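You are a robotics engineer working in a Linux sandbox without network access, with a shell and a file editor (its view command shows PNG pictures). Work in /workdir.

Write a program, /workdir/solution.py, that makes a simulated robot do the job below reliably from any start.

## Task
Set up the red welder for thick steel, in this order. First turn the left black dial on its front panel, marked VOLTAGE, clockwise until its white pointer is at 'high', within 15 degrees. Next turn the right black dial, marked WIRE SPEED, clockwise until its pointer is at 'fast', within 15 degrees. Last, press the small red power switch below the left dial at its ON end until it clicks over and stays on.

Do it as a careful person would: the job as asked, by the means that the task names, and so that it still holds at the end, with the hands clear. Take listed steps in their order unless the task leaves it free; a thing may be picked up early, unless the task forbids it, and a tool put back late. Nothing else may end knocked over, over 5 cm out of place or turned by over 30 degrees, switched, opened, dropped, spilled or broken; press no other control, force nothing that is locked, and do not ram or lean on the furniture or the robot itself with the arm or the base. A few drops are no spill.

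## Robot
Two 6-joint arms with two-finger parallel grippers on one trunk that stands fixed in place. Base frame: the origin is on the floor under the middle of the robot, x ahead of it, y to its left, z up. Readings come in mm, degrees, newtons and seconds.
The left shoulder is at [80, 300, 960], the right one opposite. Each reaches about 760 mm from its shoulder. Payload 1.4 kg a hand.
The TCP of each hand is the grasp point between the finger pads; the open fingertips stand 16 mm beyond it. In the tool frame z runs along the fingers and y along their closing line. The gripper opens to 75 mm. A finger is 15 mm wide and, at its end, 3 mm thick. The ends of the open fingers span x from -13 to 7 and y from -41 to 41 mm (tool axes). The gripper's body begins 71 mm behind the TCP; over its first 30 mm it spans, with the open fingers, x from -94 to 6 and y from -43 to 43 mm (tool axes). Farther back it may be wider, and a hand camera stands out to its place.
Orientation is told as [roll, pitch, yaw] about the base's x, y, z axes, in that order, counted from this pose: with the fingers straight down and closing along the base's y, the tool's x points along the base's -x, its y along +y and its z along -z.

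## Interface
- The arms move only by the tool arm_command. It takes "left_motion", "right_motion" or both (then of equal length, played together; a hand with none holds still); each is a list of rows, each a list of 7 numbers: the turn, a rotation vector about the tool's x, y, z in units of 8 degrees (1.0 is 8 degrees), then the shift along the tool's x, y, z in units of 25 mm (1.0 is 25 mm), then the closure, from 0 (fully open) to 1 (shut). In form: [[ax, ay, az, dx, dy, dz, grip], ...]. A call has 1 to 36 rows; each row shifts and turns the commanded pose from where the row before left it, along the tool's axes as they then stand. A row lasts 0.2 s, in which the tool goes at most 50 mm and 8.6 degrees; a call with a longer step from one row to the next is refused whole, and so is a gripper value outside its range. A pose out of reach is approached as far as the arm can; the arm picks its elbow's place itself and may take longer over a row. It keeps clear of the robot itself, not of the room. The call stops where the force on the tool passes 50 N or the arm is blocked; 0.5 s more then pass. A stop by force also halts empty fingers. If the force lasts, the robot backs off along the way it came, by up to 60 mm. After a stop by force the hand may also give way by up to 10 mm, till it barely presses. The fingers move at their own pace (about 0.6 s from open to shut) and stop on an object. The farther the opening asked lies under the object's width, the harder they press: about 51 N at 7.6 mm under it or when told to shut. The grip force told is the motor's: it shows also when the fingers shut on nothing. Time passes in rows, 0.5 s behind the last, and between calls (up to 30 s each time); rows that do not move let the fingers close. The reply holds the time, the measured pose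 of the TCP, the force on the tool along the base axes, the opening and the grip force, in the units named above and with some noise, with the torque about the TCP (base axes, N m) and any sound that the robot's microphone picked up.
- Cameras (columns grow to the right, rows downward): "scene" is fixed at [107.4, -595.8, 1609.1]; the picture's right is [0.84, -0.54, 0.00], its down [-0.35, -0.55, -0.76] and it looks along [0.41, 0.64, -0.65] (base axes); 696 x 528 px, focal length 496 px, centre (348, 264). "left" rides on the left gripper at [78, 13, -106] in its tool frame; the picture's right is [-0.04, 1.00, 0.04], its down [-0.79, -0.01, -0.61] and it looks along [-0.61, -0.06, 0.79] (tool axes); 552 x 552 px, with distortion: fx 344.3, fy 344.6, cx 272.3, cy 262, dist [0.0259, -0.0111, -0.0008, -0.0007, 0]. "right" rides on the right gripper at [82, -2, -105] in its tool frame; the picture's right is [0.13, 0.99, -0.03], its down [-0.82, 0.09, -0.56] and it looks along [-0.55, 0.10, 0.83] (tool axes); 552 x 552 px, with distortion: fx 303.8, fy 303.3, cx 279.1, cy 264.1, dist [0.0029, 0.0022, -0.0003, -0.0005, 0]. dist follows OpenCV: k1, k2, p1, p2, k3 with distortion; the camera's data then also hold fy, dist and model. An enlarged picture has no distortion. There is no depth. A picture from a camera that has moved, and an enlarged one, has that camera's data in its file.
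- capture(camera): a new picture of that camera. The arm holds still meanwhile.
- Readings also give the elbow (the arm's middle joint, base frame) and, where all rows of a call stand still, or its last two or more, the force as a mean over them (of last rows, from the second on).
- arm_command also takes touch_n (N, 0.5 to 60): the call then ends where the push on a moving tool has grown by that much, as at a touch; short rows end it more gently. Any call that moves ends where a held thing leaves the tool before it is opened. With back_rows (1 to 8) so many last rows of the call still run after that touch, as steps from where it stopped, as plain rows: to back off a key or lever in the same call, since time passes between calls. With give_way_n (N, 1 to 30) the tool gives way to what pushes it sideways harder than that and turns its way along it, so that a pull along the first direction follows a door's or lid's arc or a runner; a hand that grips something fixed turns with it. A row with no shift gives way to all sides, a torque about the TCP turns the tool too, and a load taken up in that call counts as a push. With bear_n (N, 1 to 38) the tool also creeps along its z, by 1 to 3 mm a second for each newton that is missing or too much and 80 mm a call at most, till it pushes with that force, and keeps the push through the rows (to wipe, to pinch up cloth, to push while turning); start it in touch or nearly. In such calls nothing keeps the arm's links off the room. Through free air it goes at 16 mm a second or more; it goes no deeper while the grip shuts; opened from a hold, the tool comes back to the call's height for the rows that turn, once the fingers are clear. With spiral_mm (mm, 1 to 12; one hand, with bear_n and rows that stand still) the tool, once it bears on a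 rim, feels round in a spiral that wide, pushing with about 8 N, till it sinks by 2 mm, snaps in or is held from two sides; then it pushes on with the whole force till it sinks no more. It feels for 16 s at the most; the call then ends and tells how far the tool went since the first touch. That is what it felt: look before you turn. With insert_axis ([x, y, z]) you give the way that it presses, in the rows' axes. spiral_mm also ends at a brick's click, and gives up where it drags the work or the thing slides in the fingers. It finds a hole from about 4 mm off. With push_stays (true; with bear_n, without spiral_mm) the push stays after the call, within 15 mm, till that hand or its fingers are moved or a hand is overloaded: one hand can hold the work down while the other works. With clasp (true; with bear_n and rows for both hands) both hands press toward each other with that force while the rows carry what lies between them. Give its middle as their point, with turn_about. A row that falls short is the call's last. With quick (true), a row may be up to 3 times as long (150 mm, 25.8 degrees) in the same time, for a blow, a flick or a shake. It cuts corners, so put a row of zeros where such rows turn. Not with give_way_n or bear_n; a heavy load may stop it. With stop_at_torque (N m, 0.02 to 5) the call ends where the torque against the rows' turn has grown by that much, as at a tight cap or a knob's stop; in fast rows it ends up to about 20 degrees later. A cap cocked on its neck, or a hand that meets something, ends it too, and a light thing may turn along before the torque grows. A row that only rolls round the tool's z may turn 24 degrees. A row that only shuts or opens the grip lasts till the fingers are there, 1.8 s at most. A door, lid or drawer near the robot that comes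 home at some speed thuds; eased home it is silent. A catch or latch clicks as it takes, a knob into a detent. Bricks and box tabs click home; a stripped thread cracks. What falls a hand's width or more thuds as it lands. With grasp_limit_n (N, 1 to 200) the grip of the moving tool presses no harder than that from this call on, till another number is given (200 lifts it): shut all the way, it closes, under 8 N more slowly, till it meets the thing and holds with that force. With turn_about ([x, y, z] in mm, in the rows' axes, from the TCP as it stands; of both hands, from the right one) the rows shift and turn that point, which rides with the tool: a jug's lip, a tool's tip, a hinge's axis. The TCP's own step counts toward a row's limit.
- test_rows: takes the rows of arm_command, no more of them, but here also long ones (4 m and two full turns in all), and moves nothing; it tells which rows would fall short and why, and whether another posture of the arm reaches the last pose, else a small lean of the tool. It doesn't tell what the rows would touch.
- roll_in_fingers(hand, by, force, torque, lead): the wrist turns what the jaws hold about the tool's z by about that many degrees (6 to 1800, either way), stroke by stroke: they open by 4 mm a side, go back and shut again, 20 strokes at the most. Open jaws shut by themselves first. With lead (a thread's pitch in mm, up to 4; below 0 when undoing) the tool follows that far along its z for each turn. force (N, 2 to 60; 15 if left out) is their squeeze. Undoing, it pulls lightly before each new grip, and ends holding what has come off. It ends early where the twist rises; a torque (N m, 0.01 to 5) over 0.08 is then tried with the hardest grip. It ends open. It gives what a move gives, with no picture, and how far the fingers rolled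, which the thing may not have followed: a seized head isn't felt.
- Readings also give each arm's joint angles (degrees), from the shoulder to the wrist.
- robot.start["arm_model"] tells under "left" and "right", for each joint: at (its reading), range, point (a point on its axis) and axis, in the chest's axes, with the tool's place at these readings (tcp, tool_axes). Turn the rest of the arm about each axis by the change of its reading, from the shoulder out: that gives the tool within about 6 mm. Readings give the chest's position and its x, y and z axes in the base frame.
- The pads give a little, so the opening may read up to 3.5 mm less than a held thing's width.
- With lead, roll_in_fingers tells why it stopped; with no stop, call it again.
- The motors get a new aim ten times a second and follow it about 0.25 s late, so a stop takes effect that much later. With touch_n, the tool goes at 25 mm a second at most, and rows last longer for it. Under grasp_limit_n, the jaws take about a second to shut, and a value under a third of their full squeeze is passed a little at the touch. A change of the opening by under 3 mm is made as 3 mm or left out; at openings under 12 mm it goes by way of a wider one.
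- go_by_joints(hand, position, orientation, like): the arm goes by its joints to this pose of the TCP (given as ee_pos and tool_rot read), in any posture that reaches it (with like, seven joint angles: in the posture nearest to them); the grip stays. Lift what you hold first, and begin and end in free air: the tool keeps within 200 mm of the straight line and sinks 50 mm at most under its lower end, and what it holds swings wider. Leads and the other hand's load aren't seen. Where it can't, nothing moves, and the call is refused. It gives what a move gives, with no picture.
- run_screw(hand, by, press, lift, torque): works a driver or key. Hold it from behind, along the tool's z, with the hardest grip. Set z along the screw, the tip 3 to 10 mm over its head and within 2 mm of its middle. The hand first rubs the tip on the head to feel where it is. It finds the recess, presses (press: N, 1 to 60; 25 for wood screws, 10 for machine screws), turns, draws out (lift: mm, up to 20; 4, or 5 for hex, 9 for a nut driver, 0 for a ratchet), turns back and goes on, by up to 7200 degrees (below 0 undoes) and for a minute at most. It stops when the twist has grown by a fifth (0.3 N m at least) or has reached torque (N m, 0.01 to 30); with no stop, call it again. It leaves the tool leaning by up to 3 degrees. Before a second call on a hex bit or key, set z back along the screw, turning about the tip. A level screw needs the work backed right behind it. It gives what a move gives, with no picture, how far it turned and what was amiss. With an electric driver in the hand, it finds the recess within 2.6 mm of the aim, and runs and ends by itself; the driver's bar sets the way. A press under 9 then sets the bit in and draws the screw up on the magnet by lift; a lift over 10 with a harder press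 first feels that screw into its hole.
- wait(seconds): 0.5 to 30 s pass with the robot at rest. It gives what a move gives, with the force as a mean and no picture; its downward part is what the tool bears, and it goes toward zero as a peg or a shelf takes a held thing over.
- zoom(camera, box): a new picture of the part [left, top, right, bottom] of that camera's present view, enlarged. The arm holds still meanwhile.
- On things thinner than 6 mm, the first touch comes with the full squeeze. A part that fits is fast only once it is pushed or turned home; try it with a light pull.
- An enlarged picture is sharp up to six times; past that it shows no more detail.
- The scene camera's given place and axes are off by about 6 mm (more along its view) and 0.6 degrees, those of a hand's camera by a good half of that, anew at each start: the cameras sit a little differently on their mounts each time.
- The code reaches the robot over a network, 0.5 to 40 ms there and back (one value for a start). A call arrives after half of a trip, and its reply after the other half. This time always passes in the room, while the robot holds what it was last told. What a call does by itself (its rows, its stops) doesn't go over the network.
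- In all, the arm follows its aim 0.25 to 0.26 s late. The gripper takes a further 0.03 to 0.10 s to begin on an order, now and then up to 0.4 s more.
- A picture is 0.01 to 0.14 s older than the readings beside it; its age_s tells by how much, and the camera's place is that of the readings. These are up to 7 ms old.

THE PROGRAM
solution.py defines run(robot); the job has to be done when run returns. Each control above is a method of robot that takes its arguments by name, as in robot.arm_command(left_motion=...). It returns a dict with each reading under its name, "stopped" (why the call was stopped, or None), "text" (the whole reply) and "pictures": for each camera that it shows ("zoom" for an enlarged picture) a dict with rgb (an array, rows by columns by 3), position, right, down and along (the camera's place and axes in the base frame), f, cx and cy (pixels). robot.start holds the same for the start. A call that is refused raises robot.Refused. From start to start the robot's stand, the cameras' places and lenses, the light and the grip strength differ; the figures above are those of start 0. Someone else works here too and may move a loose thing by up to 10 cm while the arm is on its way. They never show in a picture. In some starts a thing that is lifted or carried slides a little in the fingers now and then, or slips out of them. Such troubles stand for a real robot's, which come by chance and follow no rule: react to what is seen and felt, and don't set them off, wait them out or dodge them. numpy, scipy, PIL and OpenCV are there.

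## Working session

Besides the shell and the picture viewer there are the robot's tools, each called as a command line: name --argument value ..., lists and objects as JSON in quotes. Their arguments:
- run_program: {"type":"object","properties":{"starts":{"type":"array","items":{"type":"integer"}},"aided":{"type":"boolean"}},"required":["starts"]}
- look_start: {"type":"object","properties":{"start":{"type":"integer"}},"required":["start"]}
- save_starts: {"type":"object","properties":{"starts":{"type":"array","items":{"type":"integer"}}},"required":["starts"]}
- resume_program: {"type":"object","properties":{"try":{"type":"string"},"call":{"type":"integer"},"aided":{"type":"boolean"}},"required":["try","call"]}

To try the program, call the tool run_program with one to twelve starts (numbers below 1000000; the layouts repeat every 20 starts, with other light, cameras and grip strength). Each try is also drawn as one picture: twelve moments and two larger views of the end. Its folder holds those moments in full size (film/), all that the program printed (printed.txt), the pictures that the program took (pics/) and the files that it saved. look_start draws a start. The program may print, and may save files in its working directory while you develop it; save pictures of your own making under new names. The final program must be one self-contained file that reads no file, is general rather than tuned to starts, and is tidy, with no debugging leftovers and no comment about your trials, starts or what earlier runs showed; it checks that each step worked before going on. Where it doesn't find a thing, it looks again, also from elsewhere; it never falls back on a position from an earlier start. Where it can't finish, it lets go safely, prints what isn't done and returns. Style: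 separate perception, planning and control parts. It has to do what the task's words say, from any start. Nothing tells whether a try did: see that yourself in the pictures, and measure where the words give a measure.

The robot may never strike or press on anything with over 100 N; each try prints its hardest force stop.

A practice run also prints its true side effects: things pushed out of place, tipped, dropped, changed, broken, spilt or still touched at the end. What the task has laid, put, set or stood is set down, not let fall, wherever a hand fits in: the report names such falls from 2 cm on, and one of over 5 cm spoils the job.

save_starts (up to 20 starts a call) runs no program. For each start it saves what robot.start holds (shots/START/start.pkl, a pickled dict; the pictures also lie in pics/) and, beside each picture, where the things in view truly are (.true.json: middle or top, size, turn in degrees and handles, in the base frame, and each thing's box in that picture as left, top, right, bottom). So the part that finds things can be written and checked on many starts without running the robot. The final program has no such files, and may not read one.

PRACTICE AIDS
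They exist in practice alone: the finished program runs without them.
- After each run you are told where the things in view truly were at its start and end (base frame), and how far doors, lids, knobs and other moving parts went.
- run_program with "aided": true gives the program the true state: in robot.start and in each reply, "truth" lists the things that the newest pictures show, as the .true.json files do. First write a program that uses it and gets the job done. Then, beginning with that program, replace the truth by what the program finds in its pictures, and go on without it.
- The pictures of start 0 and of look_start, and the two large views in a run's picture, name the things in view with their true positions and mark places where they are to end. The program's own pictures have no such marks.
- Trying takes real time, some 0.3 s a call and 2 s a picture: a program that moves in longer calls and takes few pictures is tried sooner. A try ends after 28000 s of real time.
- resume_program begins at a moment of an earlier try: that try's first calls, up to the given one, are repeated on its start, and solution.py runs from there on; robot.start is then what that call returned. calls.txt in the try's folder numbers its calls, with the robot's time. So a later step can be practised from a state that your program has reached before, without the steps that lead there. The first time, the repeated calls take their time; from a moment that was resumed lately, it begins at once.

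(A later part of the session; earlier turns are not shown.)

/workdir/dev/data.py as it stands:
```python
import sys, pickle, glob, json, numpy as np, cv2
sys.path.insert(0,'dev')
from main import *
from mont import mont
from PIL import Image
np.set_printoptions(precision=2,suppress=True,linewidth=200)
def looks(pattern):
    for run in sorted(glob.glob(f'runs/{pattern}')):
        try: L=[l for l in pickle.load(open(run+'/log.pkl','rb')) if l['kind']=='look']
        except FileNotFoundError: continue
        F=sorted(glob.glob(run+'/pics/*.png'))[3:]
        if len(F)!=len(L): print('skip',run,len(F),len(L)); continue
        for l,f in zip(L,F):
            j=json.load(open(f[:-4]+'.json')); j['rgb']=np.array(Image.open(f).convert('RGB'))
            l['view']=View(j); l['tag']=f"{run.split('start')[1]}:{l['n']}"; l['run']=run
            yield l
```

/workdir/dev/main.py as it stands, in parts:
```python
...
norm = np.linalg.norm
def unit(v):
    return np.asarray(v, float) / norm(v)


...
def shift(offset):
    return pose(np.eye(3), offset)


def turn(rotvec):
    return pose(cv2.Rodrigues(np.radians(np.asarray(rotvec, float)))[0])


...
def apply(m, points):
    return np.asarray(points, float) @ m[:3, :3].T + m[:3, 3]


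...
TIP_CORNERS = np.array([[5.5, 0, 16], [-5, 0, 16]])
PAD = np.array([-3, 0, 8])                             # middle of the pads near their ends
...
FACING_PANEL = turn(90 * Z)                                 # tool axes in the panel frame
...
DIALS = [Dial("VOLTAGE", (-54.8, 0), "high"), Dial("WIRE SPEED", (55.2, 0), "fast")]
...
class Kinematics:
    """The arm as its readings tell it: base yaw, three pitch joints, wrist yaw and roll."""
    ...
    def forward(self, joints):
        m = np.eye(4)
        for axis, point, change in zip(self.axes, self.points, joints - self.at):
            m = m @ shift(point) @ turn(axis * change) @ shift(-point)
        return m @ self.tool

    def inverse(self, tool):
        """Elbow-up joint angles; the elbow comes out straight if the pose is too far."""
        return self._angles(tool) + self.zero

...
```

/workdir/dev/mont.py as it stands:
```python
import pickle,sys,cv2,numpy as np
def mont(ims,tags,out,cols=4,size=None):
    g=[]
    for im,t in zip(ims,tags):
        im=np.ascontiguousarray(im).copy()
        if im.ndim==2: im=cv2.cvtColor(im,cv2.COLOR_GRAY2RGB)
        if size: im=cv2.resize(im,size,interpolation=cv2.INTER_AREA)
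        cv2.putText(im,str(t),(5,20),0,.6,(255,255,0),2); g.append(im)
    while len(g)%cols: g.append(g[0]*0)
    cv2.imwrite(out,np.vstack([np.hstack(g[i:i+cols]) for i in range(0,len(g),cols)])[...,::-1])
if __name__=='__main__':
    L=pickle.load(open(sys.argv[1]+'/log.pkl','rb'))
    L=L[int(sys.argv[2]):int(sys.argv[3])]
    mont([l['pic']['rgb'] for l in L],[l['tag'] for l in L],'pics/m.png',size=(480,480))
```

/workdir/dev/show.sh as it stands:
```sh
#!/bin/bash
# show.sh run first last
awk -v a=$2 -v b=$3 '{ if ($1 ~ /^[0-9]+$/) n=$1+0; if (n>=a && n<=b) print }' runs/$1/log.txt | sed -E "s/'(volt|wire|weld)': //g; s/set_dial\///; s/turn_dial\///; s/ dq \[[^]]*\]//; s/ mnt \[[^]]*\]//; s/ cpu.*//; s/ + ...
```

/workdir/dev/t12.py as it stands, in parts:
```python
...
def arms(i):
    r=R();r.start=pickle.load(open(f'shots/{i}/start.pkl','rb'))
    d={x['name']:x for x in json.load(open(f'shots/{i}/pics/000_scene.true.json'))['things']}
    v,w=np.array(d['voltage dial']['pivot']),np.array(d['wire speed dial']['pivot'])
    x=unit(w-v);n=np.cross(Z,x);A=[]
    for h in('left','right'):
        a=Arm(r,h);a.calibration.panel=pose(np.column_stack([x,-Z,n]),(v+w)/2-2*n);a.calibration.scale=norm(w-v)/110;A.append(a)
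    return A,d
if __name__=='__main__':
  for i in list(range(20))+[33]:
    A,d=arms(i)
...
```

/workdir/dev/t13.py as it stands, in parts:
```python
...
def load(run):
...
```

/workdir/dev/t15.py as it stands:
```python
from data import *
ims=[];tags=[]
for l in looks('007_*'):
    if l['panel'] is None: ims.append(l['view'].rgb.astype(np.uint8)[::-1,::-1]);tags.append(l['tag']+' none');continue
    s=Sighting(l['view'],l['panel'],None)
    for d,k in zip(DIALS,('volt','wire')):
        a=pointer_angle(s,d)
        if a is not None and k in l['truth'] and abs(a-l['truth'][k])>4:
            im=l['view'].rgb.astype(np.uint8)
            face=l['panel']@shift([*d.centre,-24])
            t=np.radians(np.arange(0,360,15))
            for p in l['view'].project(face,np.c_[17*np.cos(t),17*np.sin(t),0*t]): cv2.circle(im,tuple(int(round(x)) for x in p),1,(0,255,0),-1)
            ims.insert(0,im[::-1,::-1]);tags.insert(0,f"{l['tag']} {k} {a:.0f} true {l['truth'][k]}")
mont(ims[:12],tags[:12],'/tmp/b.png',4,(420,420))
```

View /tmp/a.png

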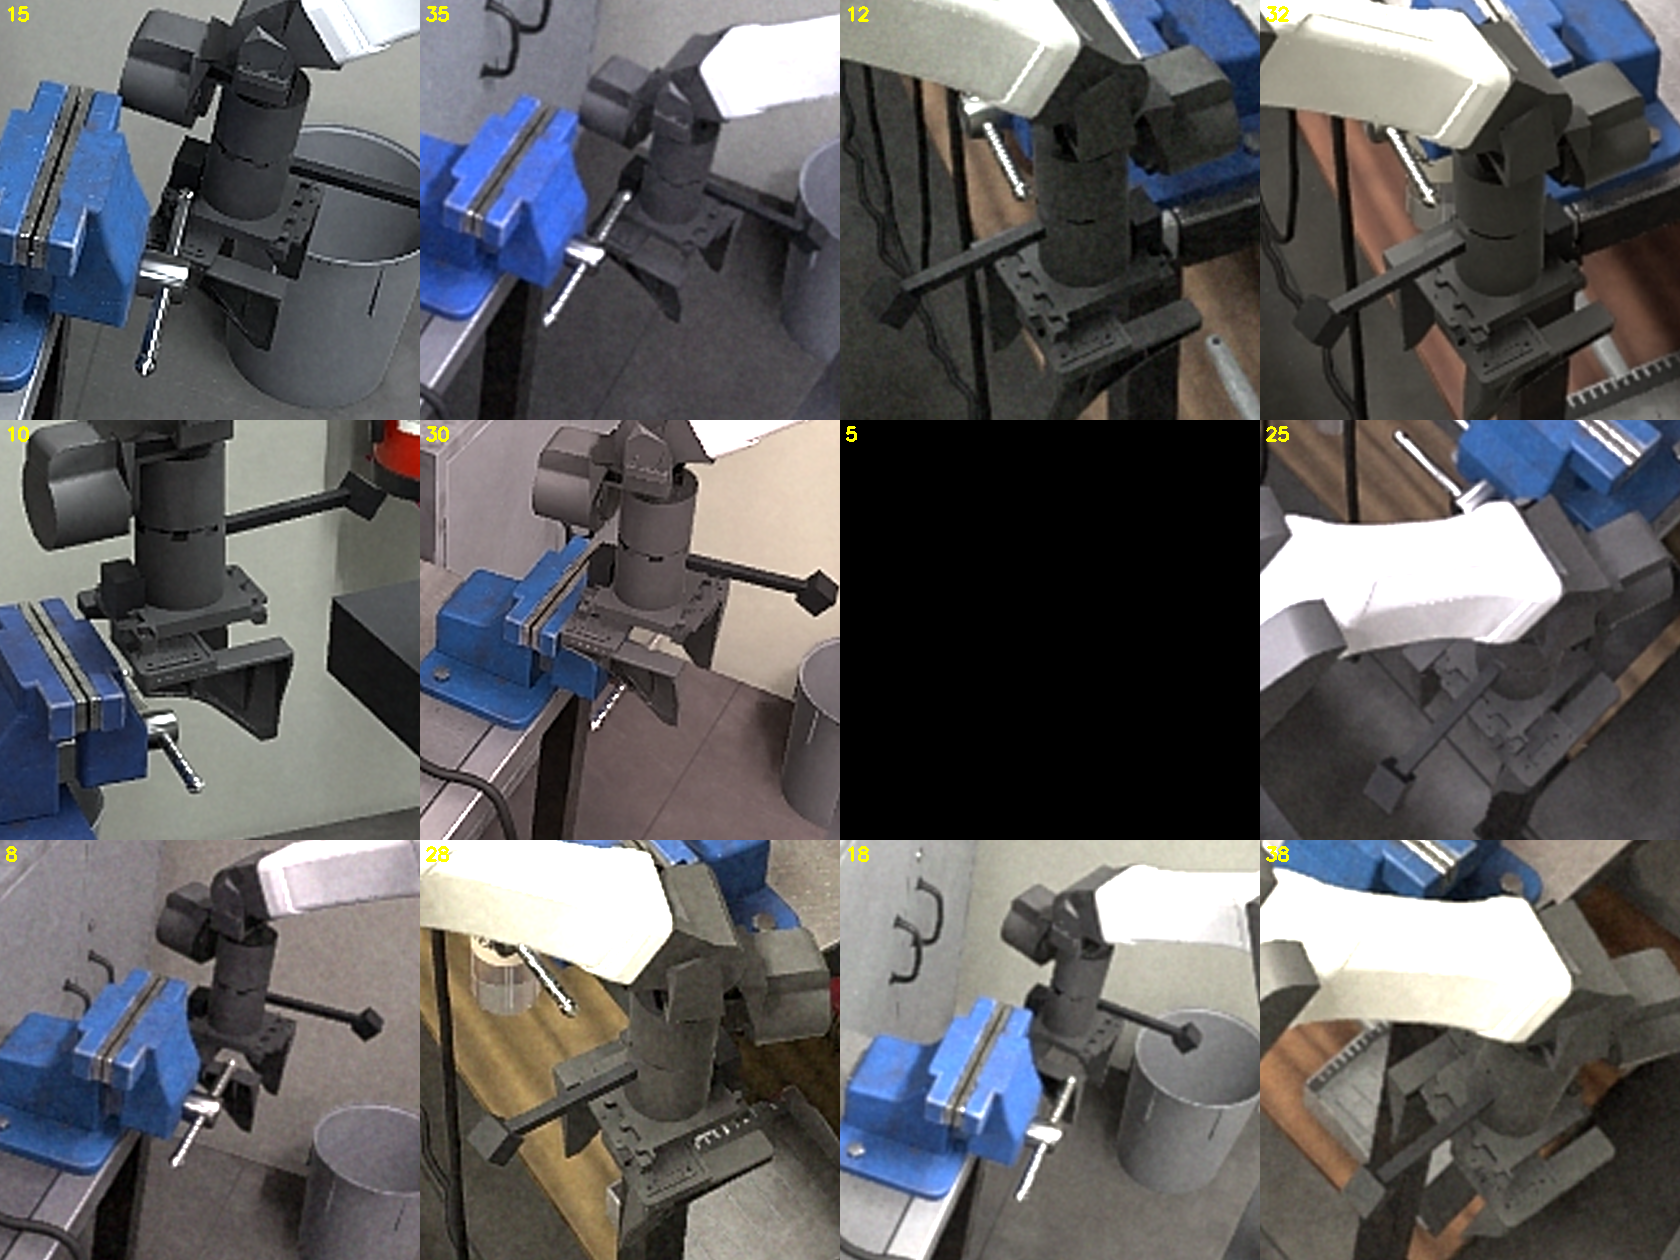

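```bash
cd /workdir && sed -i 's#/tmp/a.png#/tmp/b.png#' dev/t15.py && python3 dev/t15.py
```

```text
(no output)
```

View /tmp/b.png

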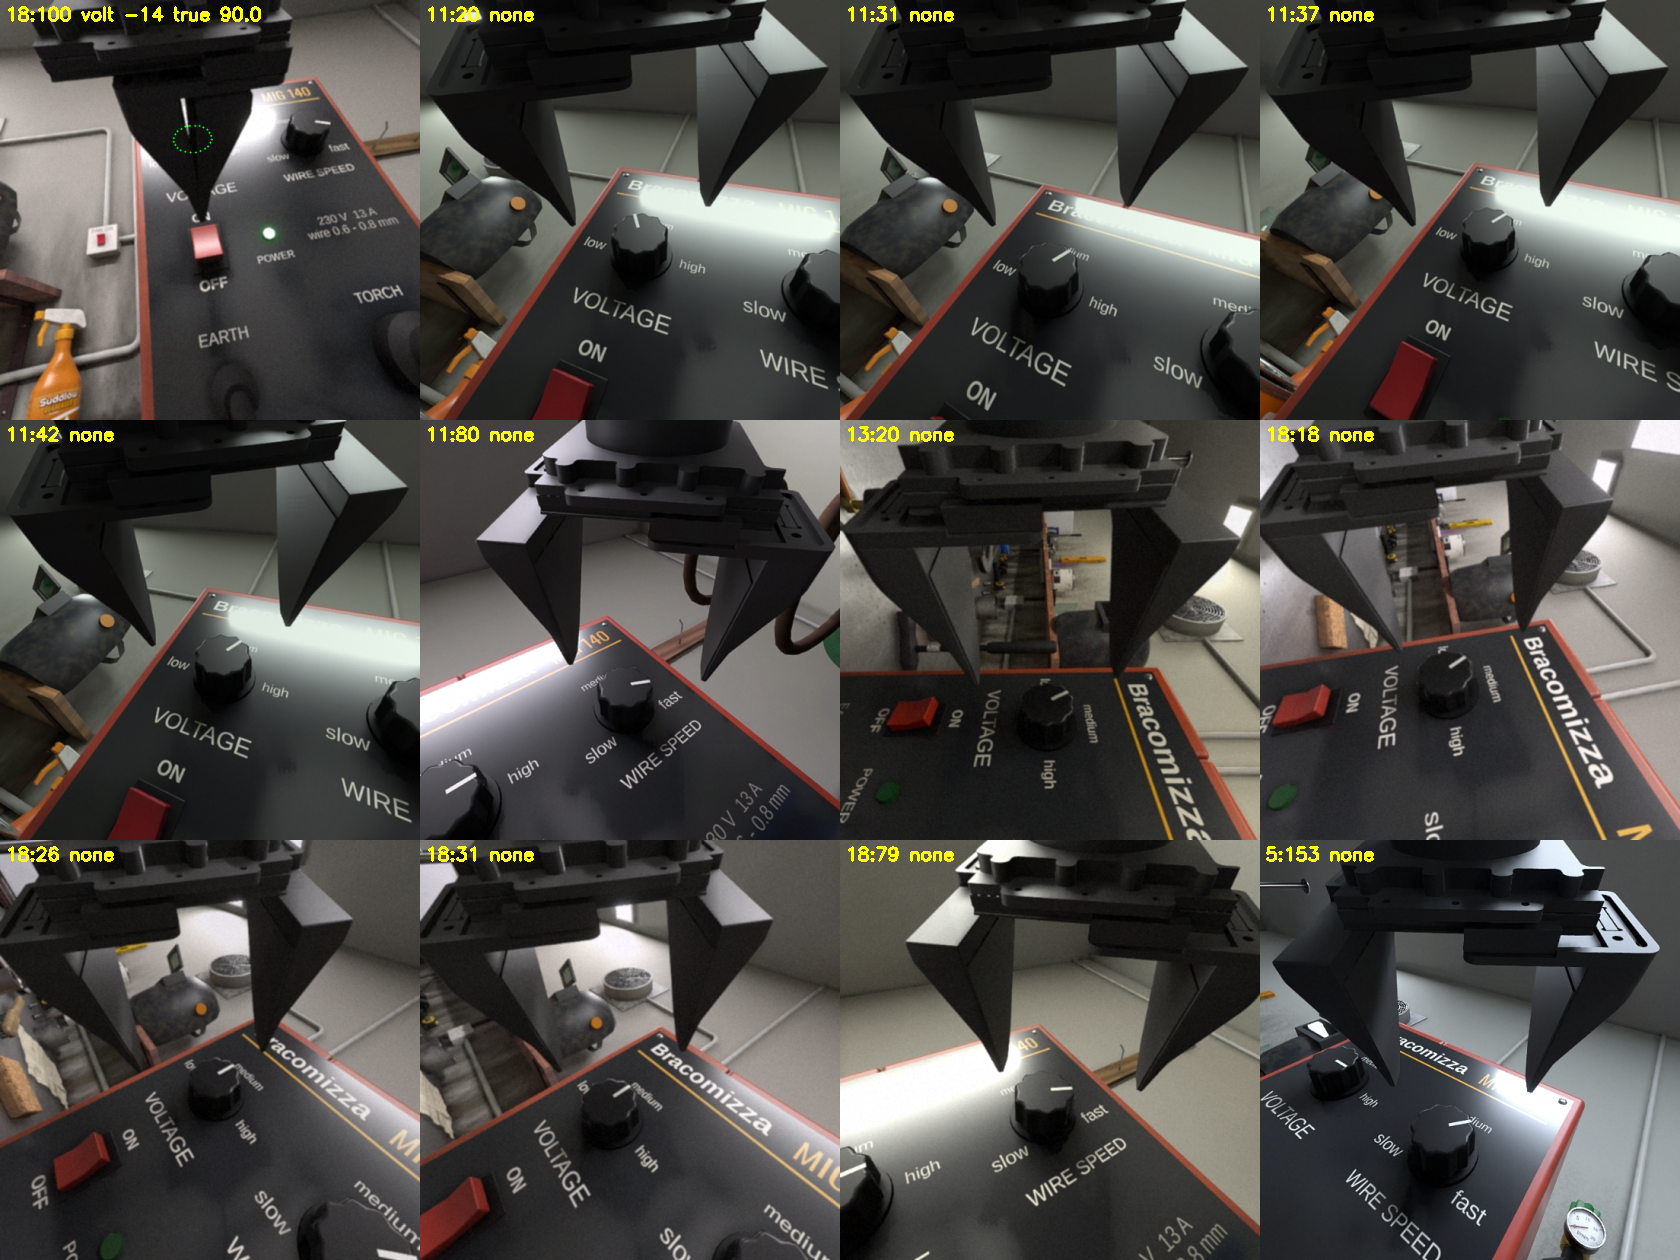

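```bash
cd /workdir && cat dev/t12.py; cat > dev/t16.py <<'E'
import sys; sys.path.insert(0,'dev')
src=open('dev/t12.py').read()
exec(src[:src.index('\nfor ')] if '\nif __name__' not in src else src[:src.index('\nif __name__')])
np.set_printoptions(precision=1,suppress=True,linewidth=220)
for i in (5,25):
  A=arms(i)
  A=list(A.values()) if isinstance(A,dict) else A
  for a in A[:2]:
    k=a.kinematics; c=a.calibration; print(i,a.hand,'links',k.links,'wrist',k.wrist,'zero',k.zero,'scale',c.scale,'panel',c.panel[:3,3]); 
    if i==25: continue
    print(k.limits.T)
    face=shift(c.scale*np.array([*DIALS[0].centre,-24]))@FACING_PANEL
    def slack(tool):
        up,fo,sh=k.links
        w=apply(tool,k.wrist)-[*k.points[0][:2],k.points[1][2]]
        out=unit(w*[1,1,0]); side=np.array([-out[1],out[0],0]); al=tool[:3,2]; link=unit(al-side*(al@side))
        return up+fo-norm(w-sh*link-k.shoulder_radius*out)
    rolls=np.arange(-120,121,15)
    print('roll ',rolls.astype(float))
    for lean in range(-50,31,10):
        g=turn(lean*Y)@shift(-PAD); g=shift((12-apply(g,TIP_CORNERS)[:,2].max())*Z)@g
        print('%4d '%lean,np.array([slack(c.panel@face@turn(r*Z)@g) for r in rolls]))
E
python3 dev/t16.py; dev/show.sh 007_start5 68 136 | grep -E "PLAN l|roll_on|LOOK|set_grip" | cut -c1-150
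```

```text
import sys,pickle,json,time
sys.path.insert(0,'dev')
from main import *
np.set_printoptions(precision=1,suppress=True,linewidth=200)
class R: pass
def arms(i):
    r=R();r.start=pickle.load(open(f'shots/{i}/start.pkl','rb'))
    d={x['name']:x for x in json.load(open(f'shots/{i}/pics/000_scene.true.json'))['things']}
    v,w=np.array(d['voltage dial']['pivot']),np.array(d['wire speed dial']['pivot'])
    x=unit(w-v);n=np.cross(Z,x);A=[]
    for h in('left','right'):
        a=Arm(r,h);a.calibration.panel=pose(np.column_stack([x,-Z,n]),(v+w)/2-2*n);a.calibration.scale=norm(w-v)/110;A.append(a)
    return A,d
if __name__=='__main__':
  for i in list(range(20))+[33]:
    A,d=arms(i)
    for a in A:
        k=a.kinematics
        P=rising_path(k,a.command)
        o=f'{i:2d} {a.hand[0]} rise m {min(k.margin(k.inverse(p)) for p in P):5.1f} b {min(k.elbow_bend(k.inverse(p)) for p in P):3.0f}'
        for dial,ang in zip(DIALS,(120,77)):
            r=a.planner.stroke(dial,ang)
            o+=' | '+('c %5.2f st %4.0f sw %3.0f ln %3.0f d %4.1f' % (r.cost, r.start, r.sweep, difference(np.eye(4), r.grip)[1], apply(r.grip, TIP_CORNERS)[:, 2].max()) if r else ' '*36)
        p=a.planner.press()
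        print(o,'|',p and '%.2f'%p.cost,p and difference(FACING_PANEL,p.touch)[:3])
  print([(round(k.margin(k.inverse(p))),round(k.elbow_bend(k.inverse(p)))) for p in lookout_poses(-1)])
69 LOOK l 15 s 1.047 corr [-1.1 0.5 0.7] ptr [41.5, 39.5] lamp False {40.8, 40.0, -12.0}
 PLAN l VOLTAGE 48.7 cost 17.44 start 40 sweep 24 lean -35 depth 9.0
72 LOOK l 9 s 1.047 corr [ 1. -0.8 -1.1] ptr [42.2, 40.4] lamp None {40.8, 40.0, -12.0}
75 99.5 set_grip l tip [-56.7 -4. -17.8] lag [ 2.6 -2.4 -9.6] -0.3 F [-10.7, 4.0, 1.0] Mx -0.05 op 40.6 51.7 el 22.9 
76 101.5 roll_on l tip [-54.6 -3.8 -18. ] lag [-0.6 -1.8 -2.8] 0.5 F [0.3, 1.2, 0.8] Mx -0.2 op 40.6 51.8 el 25.0 
78 103.5 set_grip l tip [-54.8 3.4 -16.2] lag [-1.9 -0.1 7.5] 0.6 F [5.4, -2.7, 1.3] Mx -0.07 op 74.5 0.1 el 27.1 
80 LOOK l 16 s 1.045 corr [-0.8 0.8 0.7] ptr [63.7, 40.1] lamp False {62.2, 40.0, -12.0}
 PLAN l VOLTAGE 26.4 cost 14.95 start 51 sweep 9 lean -40 depth 12.0
83 LOOK l 10 s 1.044 corr [ 1. -0.4 -1. ] ptr [64.1, 40.1] lamp None {62.2, 40.0, -12.0}
86 113.2 set_grip l tip [-55.1 -5.6 -14.9] lag [ 3.6 -1.3 -10.3] -0.2 F [-10.2, 3.5, 0.3] Mx -0.12 op 39.6 52.5 el 20.0 
87 114.8 roll_on l tip [-54.5 -5.7 -16. ] lag [ 0.1 -2. -4.1] 0.7 F [23.6, -9.4, 6.5] Mx -0.21 op 39.6 52.1 el 23.3 
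89 116.9 set_grip l tip [-54.5 -5.7 -15.9] lag [-0.1 0. -0. ] -0.0 F [2.1, -0.3, 0.4] Mx -0.01 op 74.8 0.0 el 23.1 
91 LOOK l 15 s 1.043 corr [-0.8 0.4 0.7] ptr [70.9, 39.9] lamp False {69.1, 40.0, -12.0}
 PLAN l VOLTAGE 19.3 cost 16.02 start 55 sweep 5 lean -40 depth 12.0
94 LOOK l 10 s 1.043 corr [ 1.5 -0.6 -1.3] ptr [70.6, 39.7] lamp None {69.1, 40.0, -12.0}
100 LOOK l 14 s 1.041 corr [-1.2 0.7 1. ] ptr [70.6, 39.9] lamp False {68.9, 40.0, -12.0}
 PLAN l VOLTAGE 19.5 cost 15.98 start 55 sweep 5 lean -40 depth 12.0
103 LOOK l 10 s 1.040 corr [ 0.6 -1.3 -1.1] ptr [70.5, 39.5] lamp None {68.9, 40.0, -12.0}
108 137.5 set_grip l tip [-55.9 -4.6 -14.9] lag [ 0.2 -1.3 -3.1] -0.9 F [2.1, -1.6, 0.1] Mx -0.02 op 39.5 51.6 el 22.6 
109 138.4 roll_on l tip [-55.3 -4.4 -15.6] lag [-0.3 -2.8 -2.9] 0.6 F [10.1, -3.7, 4.2] Mx -0.14 op 39.5 52.6 el 23.7 
111 140.4 set_grip l tip [-55.1 4.6 -13.3] lag [-2.3 0.3 9.2] 0.2 F [4.5, -1.9, -0.1] Mx -0.02 op 74.5 0.0 el 25.3 
113 LOOK l 15 s 1.040 corr [-1.3 -0.3 0.7] ptr [72.6, 40.2] lamp False {70.6, 40.0, -12.0}
 PLAN l VOLTAGE 17.6 cost 16.01 start 55 sweep 4 lean -40 depth 12.0
116 LOOK l 11 s 1.040 corr [-0.8 -0.3 -0.2] ptr [72.4, 39.9] lamp None {70.6, 40.0, -12.0}
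122 LOOK l 14 s 1.039 corr [-0.7 0.1 0.7] ptr [71.8, 41.1] lamp False {70.2, 40.0, -12.0}
 PLAN l VOLTAGE 18.3 cost 13.92 start 50 sweep 9 lean -40 depth 12.0
125 LOOK l 10 s 1.039 corr [ 0.7 -0.3 -0.8] ptr [72.0, 39.5] lamp None {70.2, 40.0, -12.0}
128 161.1 set_grip l tip [-55.3 -5.5 -16. ] lag [ 3.6 -1.2 -11.5] -0.6 F [-7.5, 2.6, -0.7] Mx -0.05 op 38.7 51.7 el 23.4 
129 163.1 roll_on l tip [-54.2 -5.8 -15.9] lag [ 0.2 -1.8 -4.5] -0.1 F [2.2, -0.1, -0.3] Mx 0.09 op 38.7 52.1 el 22.9 
131 165.2 set_grip l tip [-52.6 -5.3 -15.7] lag [-0.3 1.6 0.5] -0.0 F [1.1, -0.4, 1.1] Mx 0.01 op 74.8 0.0 el 20.8 {'heard': 'click'}
133 LOOK l 15 s 1.038 corr [-1. 0.9 0.8] ptr [91.8, 39.2] lamp False {90.0, 40.0, -12.0}
134 LOOK l 15 s 1.037 corr [-1. 1.6 0.7] ptr [91.7, 39.7] lamp False {90.0, 40.0, -12.0}
 PLAN l WIRE SPEED 77.5 NoneTraceback (most recent call last):
  File "/workdir/dev/t16.py", line 9, in <module>
    k=a.kinematics; c=a.calibration; print(i,a.hand,'links',k.links,'wrist',k.wrist,'zero',k.zero,'scale',c.scale,'panel',c.panel[:3,3]);
      ^^^^^^^^^^^^
AttributeError: 'list' object has no attribute 'kinematics'
```

```bash
cd /workdir && sed -i 's/  A=arms(i)$/  A=arms(i)[0]/' dev/t16.py && python3 dev/t16.py; grep LOOK runs/007_start5/log.txt | sed -n '7p' | cut -c1-150; python3 - <<'E'
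import pickle,numpy as np
np.set_printoptions(precision=1,suppress=True)
L=[l for l in pickle.load(open('/workdir/runs/007_start5/log.pkl','rb')) if l['kind']=='look']
for l in L[:9]+L[30:42:3]: print(l['n'],l['hand'],l['base'][:3,3],'%.3f'%l['scale'],l['offsets'])
E
```

```text
5 left links [264.  252.3  74. ] wrist [ -44.     0.  -166.3] zero [  0.    0.   13.8 -13.8  90.    0. ] scale 1.0636363636363637 panel [ 769.   -43.5 1191. ]
[[-148.  -88.    2.  -88.    2. -118.]
 [ 173.  118.  175.   88.  178.  118.]]
roll  [-120. -105.  -90.  -75.  -60.  -45.  -30.  -15.    0.   15.   30.   45.   60.   75.   90.  105.  120.]
 -50  [-191.5 -180.  -102.3 -113.7 -106.3  -90.6  -72.2  -53.   -34.4  -17.8   -4.2    5.1    8.3    3.1  -11.9  -35.6  -63.7]
 -40  [-131.  -109.2  -75.8  -63.9  -61.2  -53.6  -42.2  -29.2  -16.2   -4.3    5.    10.7   11.4    5.9   -6.1  -23.8  -44.7]
 -30  [-82.6 -68.3 -52.4 -41.3 -35.  -29.3 -22.6 -15.1  -7.5  -0.7   4.4   6.9   6.1   1.5  -7.  -18.8 -32.6]
 -20  [-47.  -40.3 -33.2 -27.1 -22.4 -18.7 -15.5 -12.4  -9.6  -7.3  -5.9  -5.7  -7.  -10.  -14.5 -20.5 -27.3]
 -10  [-21.5 -20.2 -19.3 -18.8 -18.9 -19.6 -20.6 -21.8 -23.  -24.3 -25.4 -26.3 -27.1 -27.7 -28.2 -28.6 -28.7]
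   0  [ -4.9  -7.3 -11.3 -16.6 -22.7 -29.2 -35.7 -41.7 -46.9 -50.8 -53.3 -54.2 -53.4 -51.1 -47.3 -42.4 -36.6]
  10  [  5.   -0.1  -8.4 -19.1 -31.6 -44.6 -57.3 -68.6 -77.8 -84.2 -87.5 -87.3 -84.  -77.9 -69.6 -59.8 -49.2]
  20  [   6.7   -0.2  -12.   -28.   -46.5  -66.   -84.7 -101.3 -114.7 -124.  -128.3 -127.1 -120.4 -109.   -95.3  -81.4  -68.1]
  30  [   0.1   -7.4  -22.1  -42.8  -67.1  -92.4 -116.5 -137.8 -155.2 -167.6 -174.  -173.2 -163.8 -145.4 -123.4 -106.8  -94.6]
5 right links [264.  252.2  74.1] wrist [ -44.     0.  -166.3] zero [  0.    0.   13.8 -13.8  90.    0. ] scale 1.0636363636363637 panel [ 769.   -43.5 1191. ]
[[-148.  -88.    2.  -88.    2. -118.]
 [ 173.  118.  175.   88.  178.  118.]]
roll  [-120. -105.  -90.  -75.  -60.  -45.  -30.  -15.    0.   15.   30.   45.   60.   75.   90.  105.  120.]
 -50  [ -72.   -44.   -20.8   -6.3   -1.7   -5.7  -16.1  -31.1  -49.3  -69.4  -90.2 -110.3 -128.4 -140.6 -118.8 -206.9 -212.2]
 -40  [ -54.6  -33.7  -16.3   -4.7    0.2   -1.2   -7.7  -18.1  -31.1  -45.3  -59.4  -71.7  -79.9  -81.7  -91.7 -128.5 -149.8]
 -30  [-44.  -30.1 -18.6 -10.4  -6.1  -5.8  -8.9 -14.7 -22.1 -30.4 -38.5 -45.5 -51.  -56.8 -67.6 -84.2 -98.8]
 -20  [-40.  -33.2 -27.3 -22.9 -20.1 -19.1 -19.5 -21.2 -23.8 -26.8 -30.  -33.3 -36.9 -41.5 -47.5 -54.7 -61.5]
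 -10  [-42.6 -42.5 -42.1 -41.6 -41.  -40.1 -39.1 -37.9 -36.6 -35.3 -34.  -32.9 -32.2 -32.  -32.5 -33.5 -34.9]
   0  [-51.5 -57.3 -62.2 -65.8 -67.9 -68.3 -67.1 -64.3 -60.  -54.5 -48.1 -41.4 -34.7 -28.5 -23.3 -19.4 -17.2]
  10  [ -64.9  -75.6  -85.2  -93.3  -99.1 -102.  -101.5  -97.6  -90.5  -80.7  -68.8  -55.6  -42.3  -29.7  -19.   -11.    -6.3]
  20  [ -84.5  -97.7 -111.5 -125.1 -136.2 -142.4 -142.7 -137.4 -127.1 -112.8  -95.3  -75.8  -56.   -37.2  -21.4   -9.9   -3.7]
  30  [-112.1 -123.8 -140.  -162.5 -180.8 -189.3 -188.8 -181.1 -167.3 -148.6 -126.1 -101.1  -75.3  -50.8  -30.2  -15.9   -9.1]
25 left links [264.  252.3  74. ] wrist [ -44.     0.  -166.3] zero [  0.    0.   13.8 -13.8  90.    0. ] scale 1.0636363636363637 panel [ 769.   -43.5 1191. ]
25 right links [264.  252.2  74.1] wrist [ -44.     0.  -166.3] zero [  0.    0.   13.8 -13.8  90.    0. ] scale 1.0636363636363637 panel [ 769.   -43.5 1191. ]
15  LOOK l 17 s 1.056 dq [ 0.   0.1 -0.1 -1.2 -0.9  5. ] mnt [-4.6  4.2  5. ] corr [0. 0. 0.] ptr [-30.5, 41.1] lamp False {'volt': -30.0, 'wire': 40.
4 left [ 724.2  -55.4 1187.4] 1.000 [ 0.  -0.  -0.  -0.6 -2.4  3.4]
6 left [ 764.6  -50.7 1189. ] 1.049 [-0.   0.1 -0.  -1.3 -0.6  5. ]
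8 left [ 773.1  -43.8 1191.4] 1.057 [ 0.  -0.1 -0.1 -0.9 -0.4  5. ]
10 left [ 773.9  -46.4 1192.3] 1.058 [ 0.   0.1 -0.1 -1.2 -0.8  4.9]
12 left [ 773.3  -46.5 1192.9] 1.058 [ 0.  -0.1 -0.1 -1.  -0.8  5. ]
14 left [ 774.5  -47.9 1192.1] 1.057 [ 0.   0.  -0.1 -1.2 -0.9  5. ]
15 left [ 775.   -48.9 1191.7] 1.056 [ 0.   0.1 -0.1 -1.2 -0.9  5. ]
18 left [ 776.7  -50.5 1190.3] 1.060 [ 0.   0.2  0.1 -1.5 -1.1  5.1]
26 left [ 775.1  -51.  1189.6] 1.055 [ 0.   0.2  0.1 -1.6 -1.1  5.1]
138 right [ 741.   -45.3 1193.5] 1.000 [ 0.   0.   0.   0.2 -0.3  0.4]
144 right [ 767.6  -42.7 1190.6] 1.048 [-0.   0.   0.1  0.8  0.1  0.4]
150 right [ 770.5  -43.4 1191.2] 1.048 [-0.   0.2  0.1  0.4 -0.   0.2]
163 right [ 770.9  -42.4 1190.2] 1.046 [ 0.   0.3  0.1  0.3 -0.1  0.3]
```

```bash
cd /workdir && dev/show.sh 007_start2 1 16; python3 - <<'E'
import pickle,numpy as np
L=[l for l in pickle.load(open('/workdir/runs/007_start2/log.pkl','rb')) if l['kind']=='move' and l['n']==7]
print(L[0]['reply']['text'])
E
```

```text
1 4.2 find_welder/rise l tip None lag [-1.9 0.5 2.5] -0.2 F [3.7, 0.5, 6.2] Mx -0.04 op 75.0 0.1 el 65.6 
2 8.3 find_welder/rise r tip None lag [-0.6 -1.6 -0.9] 0.2 F [-5.9, -1.6, -8.9] Mx -0.04 op 75.0 0.0 el 38.8 
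3 10.0 find_welder/spot/travel l tip None lag [-4.9 -0.9 0.1] 0.2 F [3.0, 0.0, 4.0] Mx -0.04 op 75.0 0.0 el 65.9 
4 LOOK l 19 s 1.000 corr [0. 0. 0.] ptr [-28.6, 40.7] lamp False {-30.0, 40.0, -12.0}
5 15.1 survey/go/travel l tip [ -36.9 -31. -215.7] lag [-0.4 -1.8 -7. ] -0.1 F [-1.6, 2.7, 0.6] Mx 0.1 op 75.0 0.1 el 79.1 
6 LOOK l 20 s 0.928 corr [0. 0. 0.] ptr [-30.6, 41.0] lamp False {-30.0, 40.0, -12.0}
7 19.2 survey/go/travel l tip [ -3.3 -18.8 -186.1] lag [-2.5 -1.8 -2.3] 3.4 F [-1.0, 4.5, -1.1] Mx -0.1 op 75.0 0.0 el 57.9 {'left hand out of reach, approached as far as the 
8 LOOK l 20 s 0.925 corr [0. 0. 0.] ptr [-30.6, 40.4] lamp False {-30.0, 40.0, -12.0}
9 21.4 survey/go/travel l tip [ -10. -9.2 -147.3] lag [0.9 4.1 9.8] -0.9 F [3.7, -6.3, 0.9] Mx 0.04 op 75.0 0.1 el 95.3 
10 LOOK l 14 s 0.934 corr [0. 0. 0.] ptr [-30.6, 41.2] lamp None {-30.0, 40.0, -12.0}
11 26.6 survey/go/travel l tip [ 6.9 -15.1 -149.5] lag [ 3.5 1.1 -0.8] -1.1 F [-4.0, 5.0, -1.9] Mx 0.0 op 75.0 0.0 el 72.3 
12 LOOK l 19 s 0.934 corr [0. 0. 0.] ptr [-29.8, 41.3] lamp False {-30.0, 40.0, -12.0}
13 28.9 survey/go/travel l tip [ -23. -6.1 -110.6] lag [-0.6 -0.4 -5.6] -0.1 F [0.9, -0.5, 2.1] Mx 0.06 op 75.0 0.1 el 89.8 
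14 LOOK l 12 s 0.927 corr [-1. 0.4 0.6] ptr [-30.4, 41.3] lamp False {-30.0, 40.0, -12.0}
15 32.1 survey/go/travel l tip [-19.3 10.2 -94.6] lag [ 3.8 0.1 -1.8] -0.2 F [-3.5, 4.3, -0.7] Mx -0.11 op 75.0 0.0 el 78.0 
16 LOOK l 15 s 0.933 corr [ 0.6 -0.1 -0.7] ptr [-30.4, 41.2] lamp False {-30.0, 40.0, -12.0}
t: 19.2
left_ee_pos: [462.0, -120.1, 1090.7]
left_tool_rot: [71.9, -40.4, -81.3]
left_contact_force: [-1.0, 4.5, -1.1]
left_wrist_torque: [-0.1, 0.02, -0.04]
left_opening: 75.0
left_gripper_force: 0.0
left_joint angles: [61.0, 39.9, 0.0, 57.9, 16.7, 145.3, -27.6]
left_elbow: [152.0, 134.0, 1163.2]
left hand out of reach, approached as far as the arm can: row 11 (row 11: the arm would meet the other arm; short by 2.0 mm and 3.0 degrees)
right_ee_pos: [486.2, -195.9, 1230.7]
right_tool_rot: [18.5, -53.7, -9.2]
right_contact_force: [-3.0, -1.3, -5.2]
right_wrist_torque: [-0.01, -0.03, -0.01]
right_opening: 75.0
right_gripper_force: 0.1
right_joint angles: [12.1, 16.8, 0.0, 38.7, 68.7, 89.0, 12.4]
right_elbow: [153.9, -280.0, 1212.9]
left joints allow a turn about the tool's z of: [0.0, -150.0]
chest position: [0.0, -0.0, 959.9]
chest axes: [[1.0, 0.0, 0.0], [0.0, 1.0, 0.0], [0.0, 0.0, 1.0]]
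```

View /workdir/runs/007_start2/film.png

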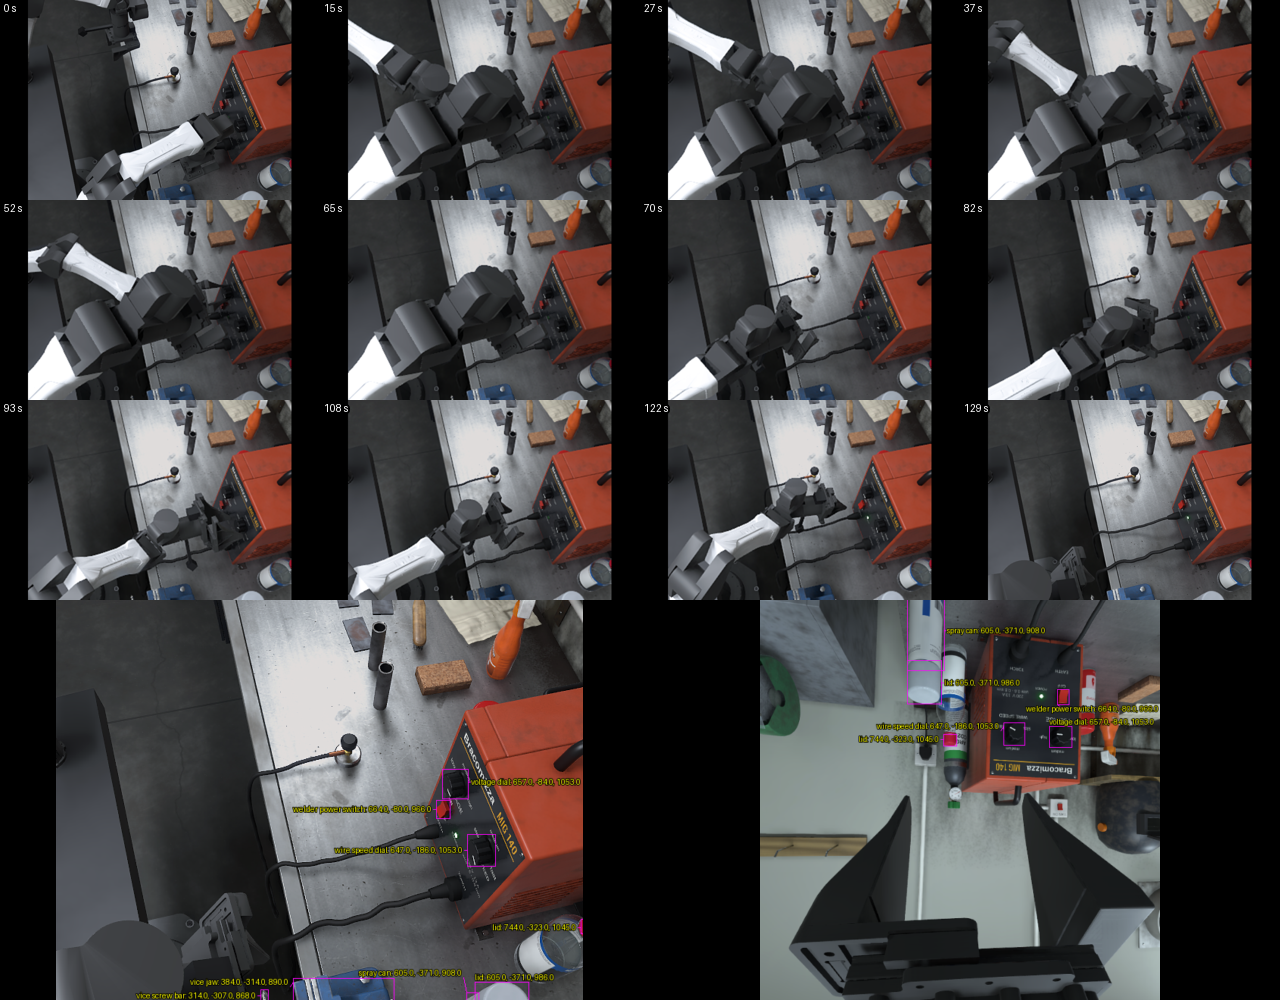

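```bash
cd /workdir && cat > dev/t17.py <<'E'
from data import *
np.set_printoptions(precision=1)
for run in sorted(glob.glob('runs/007_*')):
    i=int(run.split('start')[1]); st=pickle.load(open(f'shots/{i}/start.pkl','rb'))
    K={h:Kinematics(st,h) for h in('left','right')}
    M=[l for l in pickle.load(open(run+'/log.pkl','rb')) if l['kind']=='move']
    e=[];out=[]
    for m in M:
        h=m['hand'];k=K[h];r=m['reply'];q=np.array(r[h+'_joint angles'])[k.JOINTS]
        e.append(norm(k.forward(q)[:3,3]-r[h+'_ee_pos']))
        if m['who'].endswith('slide') or 'push' in m['who']: out.append((m['n'],h[0],m['who'][-5:],k.inverse(m['cmd'])-q,q[2]))
    print(run,'fk err max %.2f'%max(e))
    if i in (5,18):
        for o in out[:22]: print('   ',*o)
E
python3 dev/t17.py
```

```text
runs/007_start11 fk err max 0.99
runs/007_start13 fk err max 0.95
runs/007_start15 fk err max 0.49
runs/007_start18 fk err max 1.10
    17 l slide [-0.1  1.  -0.7  0.7 -0.1  0.6] 75.3
    19 l slide [-0.4  0.8 -0.8  1.2 -0.6  0.2] 67.0
    20 l slide [-0.4  1.  -0.7  0.6 -0.5 -0. ] 62.4
    30 l slide [-0.1  1.  -0.7  0.6  0.   0.2] 75.5
    32 l slide [-0.2  0.8 -0.7  0.9 -0.5  0. ] 66.9
    33 l slide [-0.4  0.5 -0.2  0.5 -0.7 -0. ] 62.0
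    60 r slide [ 0.1  0.5 -0.7  0.2 -0.2 -0.8] 62.2
    62 r slide [ 0.   0.8 -1.4  0.5 -0.3 -0.5] 50.0
    63 r slide [-0.   0.1 -0.1  0.4 -0.2 -0.2] 40.1
    64 r slide [ 0.  -0.9  0.6  0.  -0.3  0. ] 41.0
    65 r slide [ 0.  -1.8  1.2 -0.5 -0.3 -0. ] 41.1
    69 r slide [ 0.3  0.3 -0.5  0.3 -0.2 -0.5] 62.3
    71 r slide [-0.   0.3 -0.8  0.4 -0.2 -0.4] 49.8
    72 r slide [ 0.   0.3 -0.3  0.1 -0.1 -0.2] 41.1
    73 r slide [ 0.1 -0.1  0.5 -0.3 -0.1  0. ] 41.1
    87 l slide [-0.2  0.9 -0.6  0.8 -0.1 -0.1] 79.3
    89 l slide [-0.3  0.6  0.   0.1 -0.6 -0.4] 70.7
    90 l slide [-0.3  0.7 -0.3  0.6 -0.7 -0.5] 67.5
    91 l click [-0.3  0.6 -0.1  0.5 -0.7 -0.5] 66.8
    92 l click [-0.4  0.5  0.1  0.4 -0.7 -0.5] 66.0
    93 l click [-0.3  0.6 -0.1  0.5 -0.6 -0.5] 65.7
    94 l click [-0.4  0.8 -0.1  0.  -0.7 -0.5] 65.1
runs/007_start2 fk err max 0.84
runs/007_start5 fk err max 1.22
    17 l slide [-0.1  0.9 -0.7  0.7  0.1 -0.2] 57.0
    19 l slide [-0.4  0.5 -0.   0.3 -0.4  0.5] 37.8
    20 l slide [-0.4  0.4  0.   0.5 -0.3  0.7] 23.9
    28 l slide [-0.4  0.9 -0.9  0.5 -0.2  0.8] 56.1
    30 l slide [-0.4  0.5 -0.2  0.3 -0.3  0.6] 37.1
    31 l slide [-0.3  0.7 -0.5  0.8 -0.3  0.7] 23.0
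    39 l slide [-0.3  1.  -1.1  0.6  0.1  0.4] 55.8
    41 l slide [-0.4  1.3 -2.   1.5 -0.4  0.5] 39.3
    42 l slide [-0.3  3.5 -6.1  3.5 -0.3  0.6] 23.5
    43 l slide [-0.2  2.7 -4.1  2.3 -0.3  0.6] 23.5
    51 l slide [-0.4  0.9 -0.8  0.6 -0.3  0.7] 55.4
    53 l slide [-0.3  1.  -1.   0.7 -0.5  0.5] 38.7
    54 l slide [-0.4  0.6  0.4  0.  -0.6  0.6] 21.7
    55 l slide [-0.3 -0.7 -0.5  0.4 -0.5  0.6] 26.2
    56 l slide [-0.2 -0.9 -0.8  0.4 -0.1  0.2] 25.0
    60 l slide [-0.3  1.1 -0.8  0.8  0.1  0.1] 56.0
    62 l slide [-0.4  1.3 -1.3  0.9 -0.4  0.4] 39.3
    63 l slide [-0.3  2.5 -3.6  1.7 -0.2  0.4] 24.0
    71 l slide [-0.5  0.8 -0.6  0.9 -0.4  0.6] 56.2
    73 l slide [-0.2  0.9 -0.5  0.3 -0.3  0.4] 38.1
    74 l slide [-0.3  0.6 -0.2  0.5 -0.4  0.6] 23.3
    82 l slide [-0.2  0.8 -0.8  0.8 -0.3  0.5] 55.7
runs/007_start8 fk err max 1.07
runs/007_start9 fk err max 1.20
```

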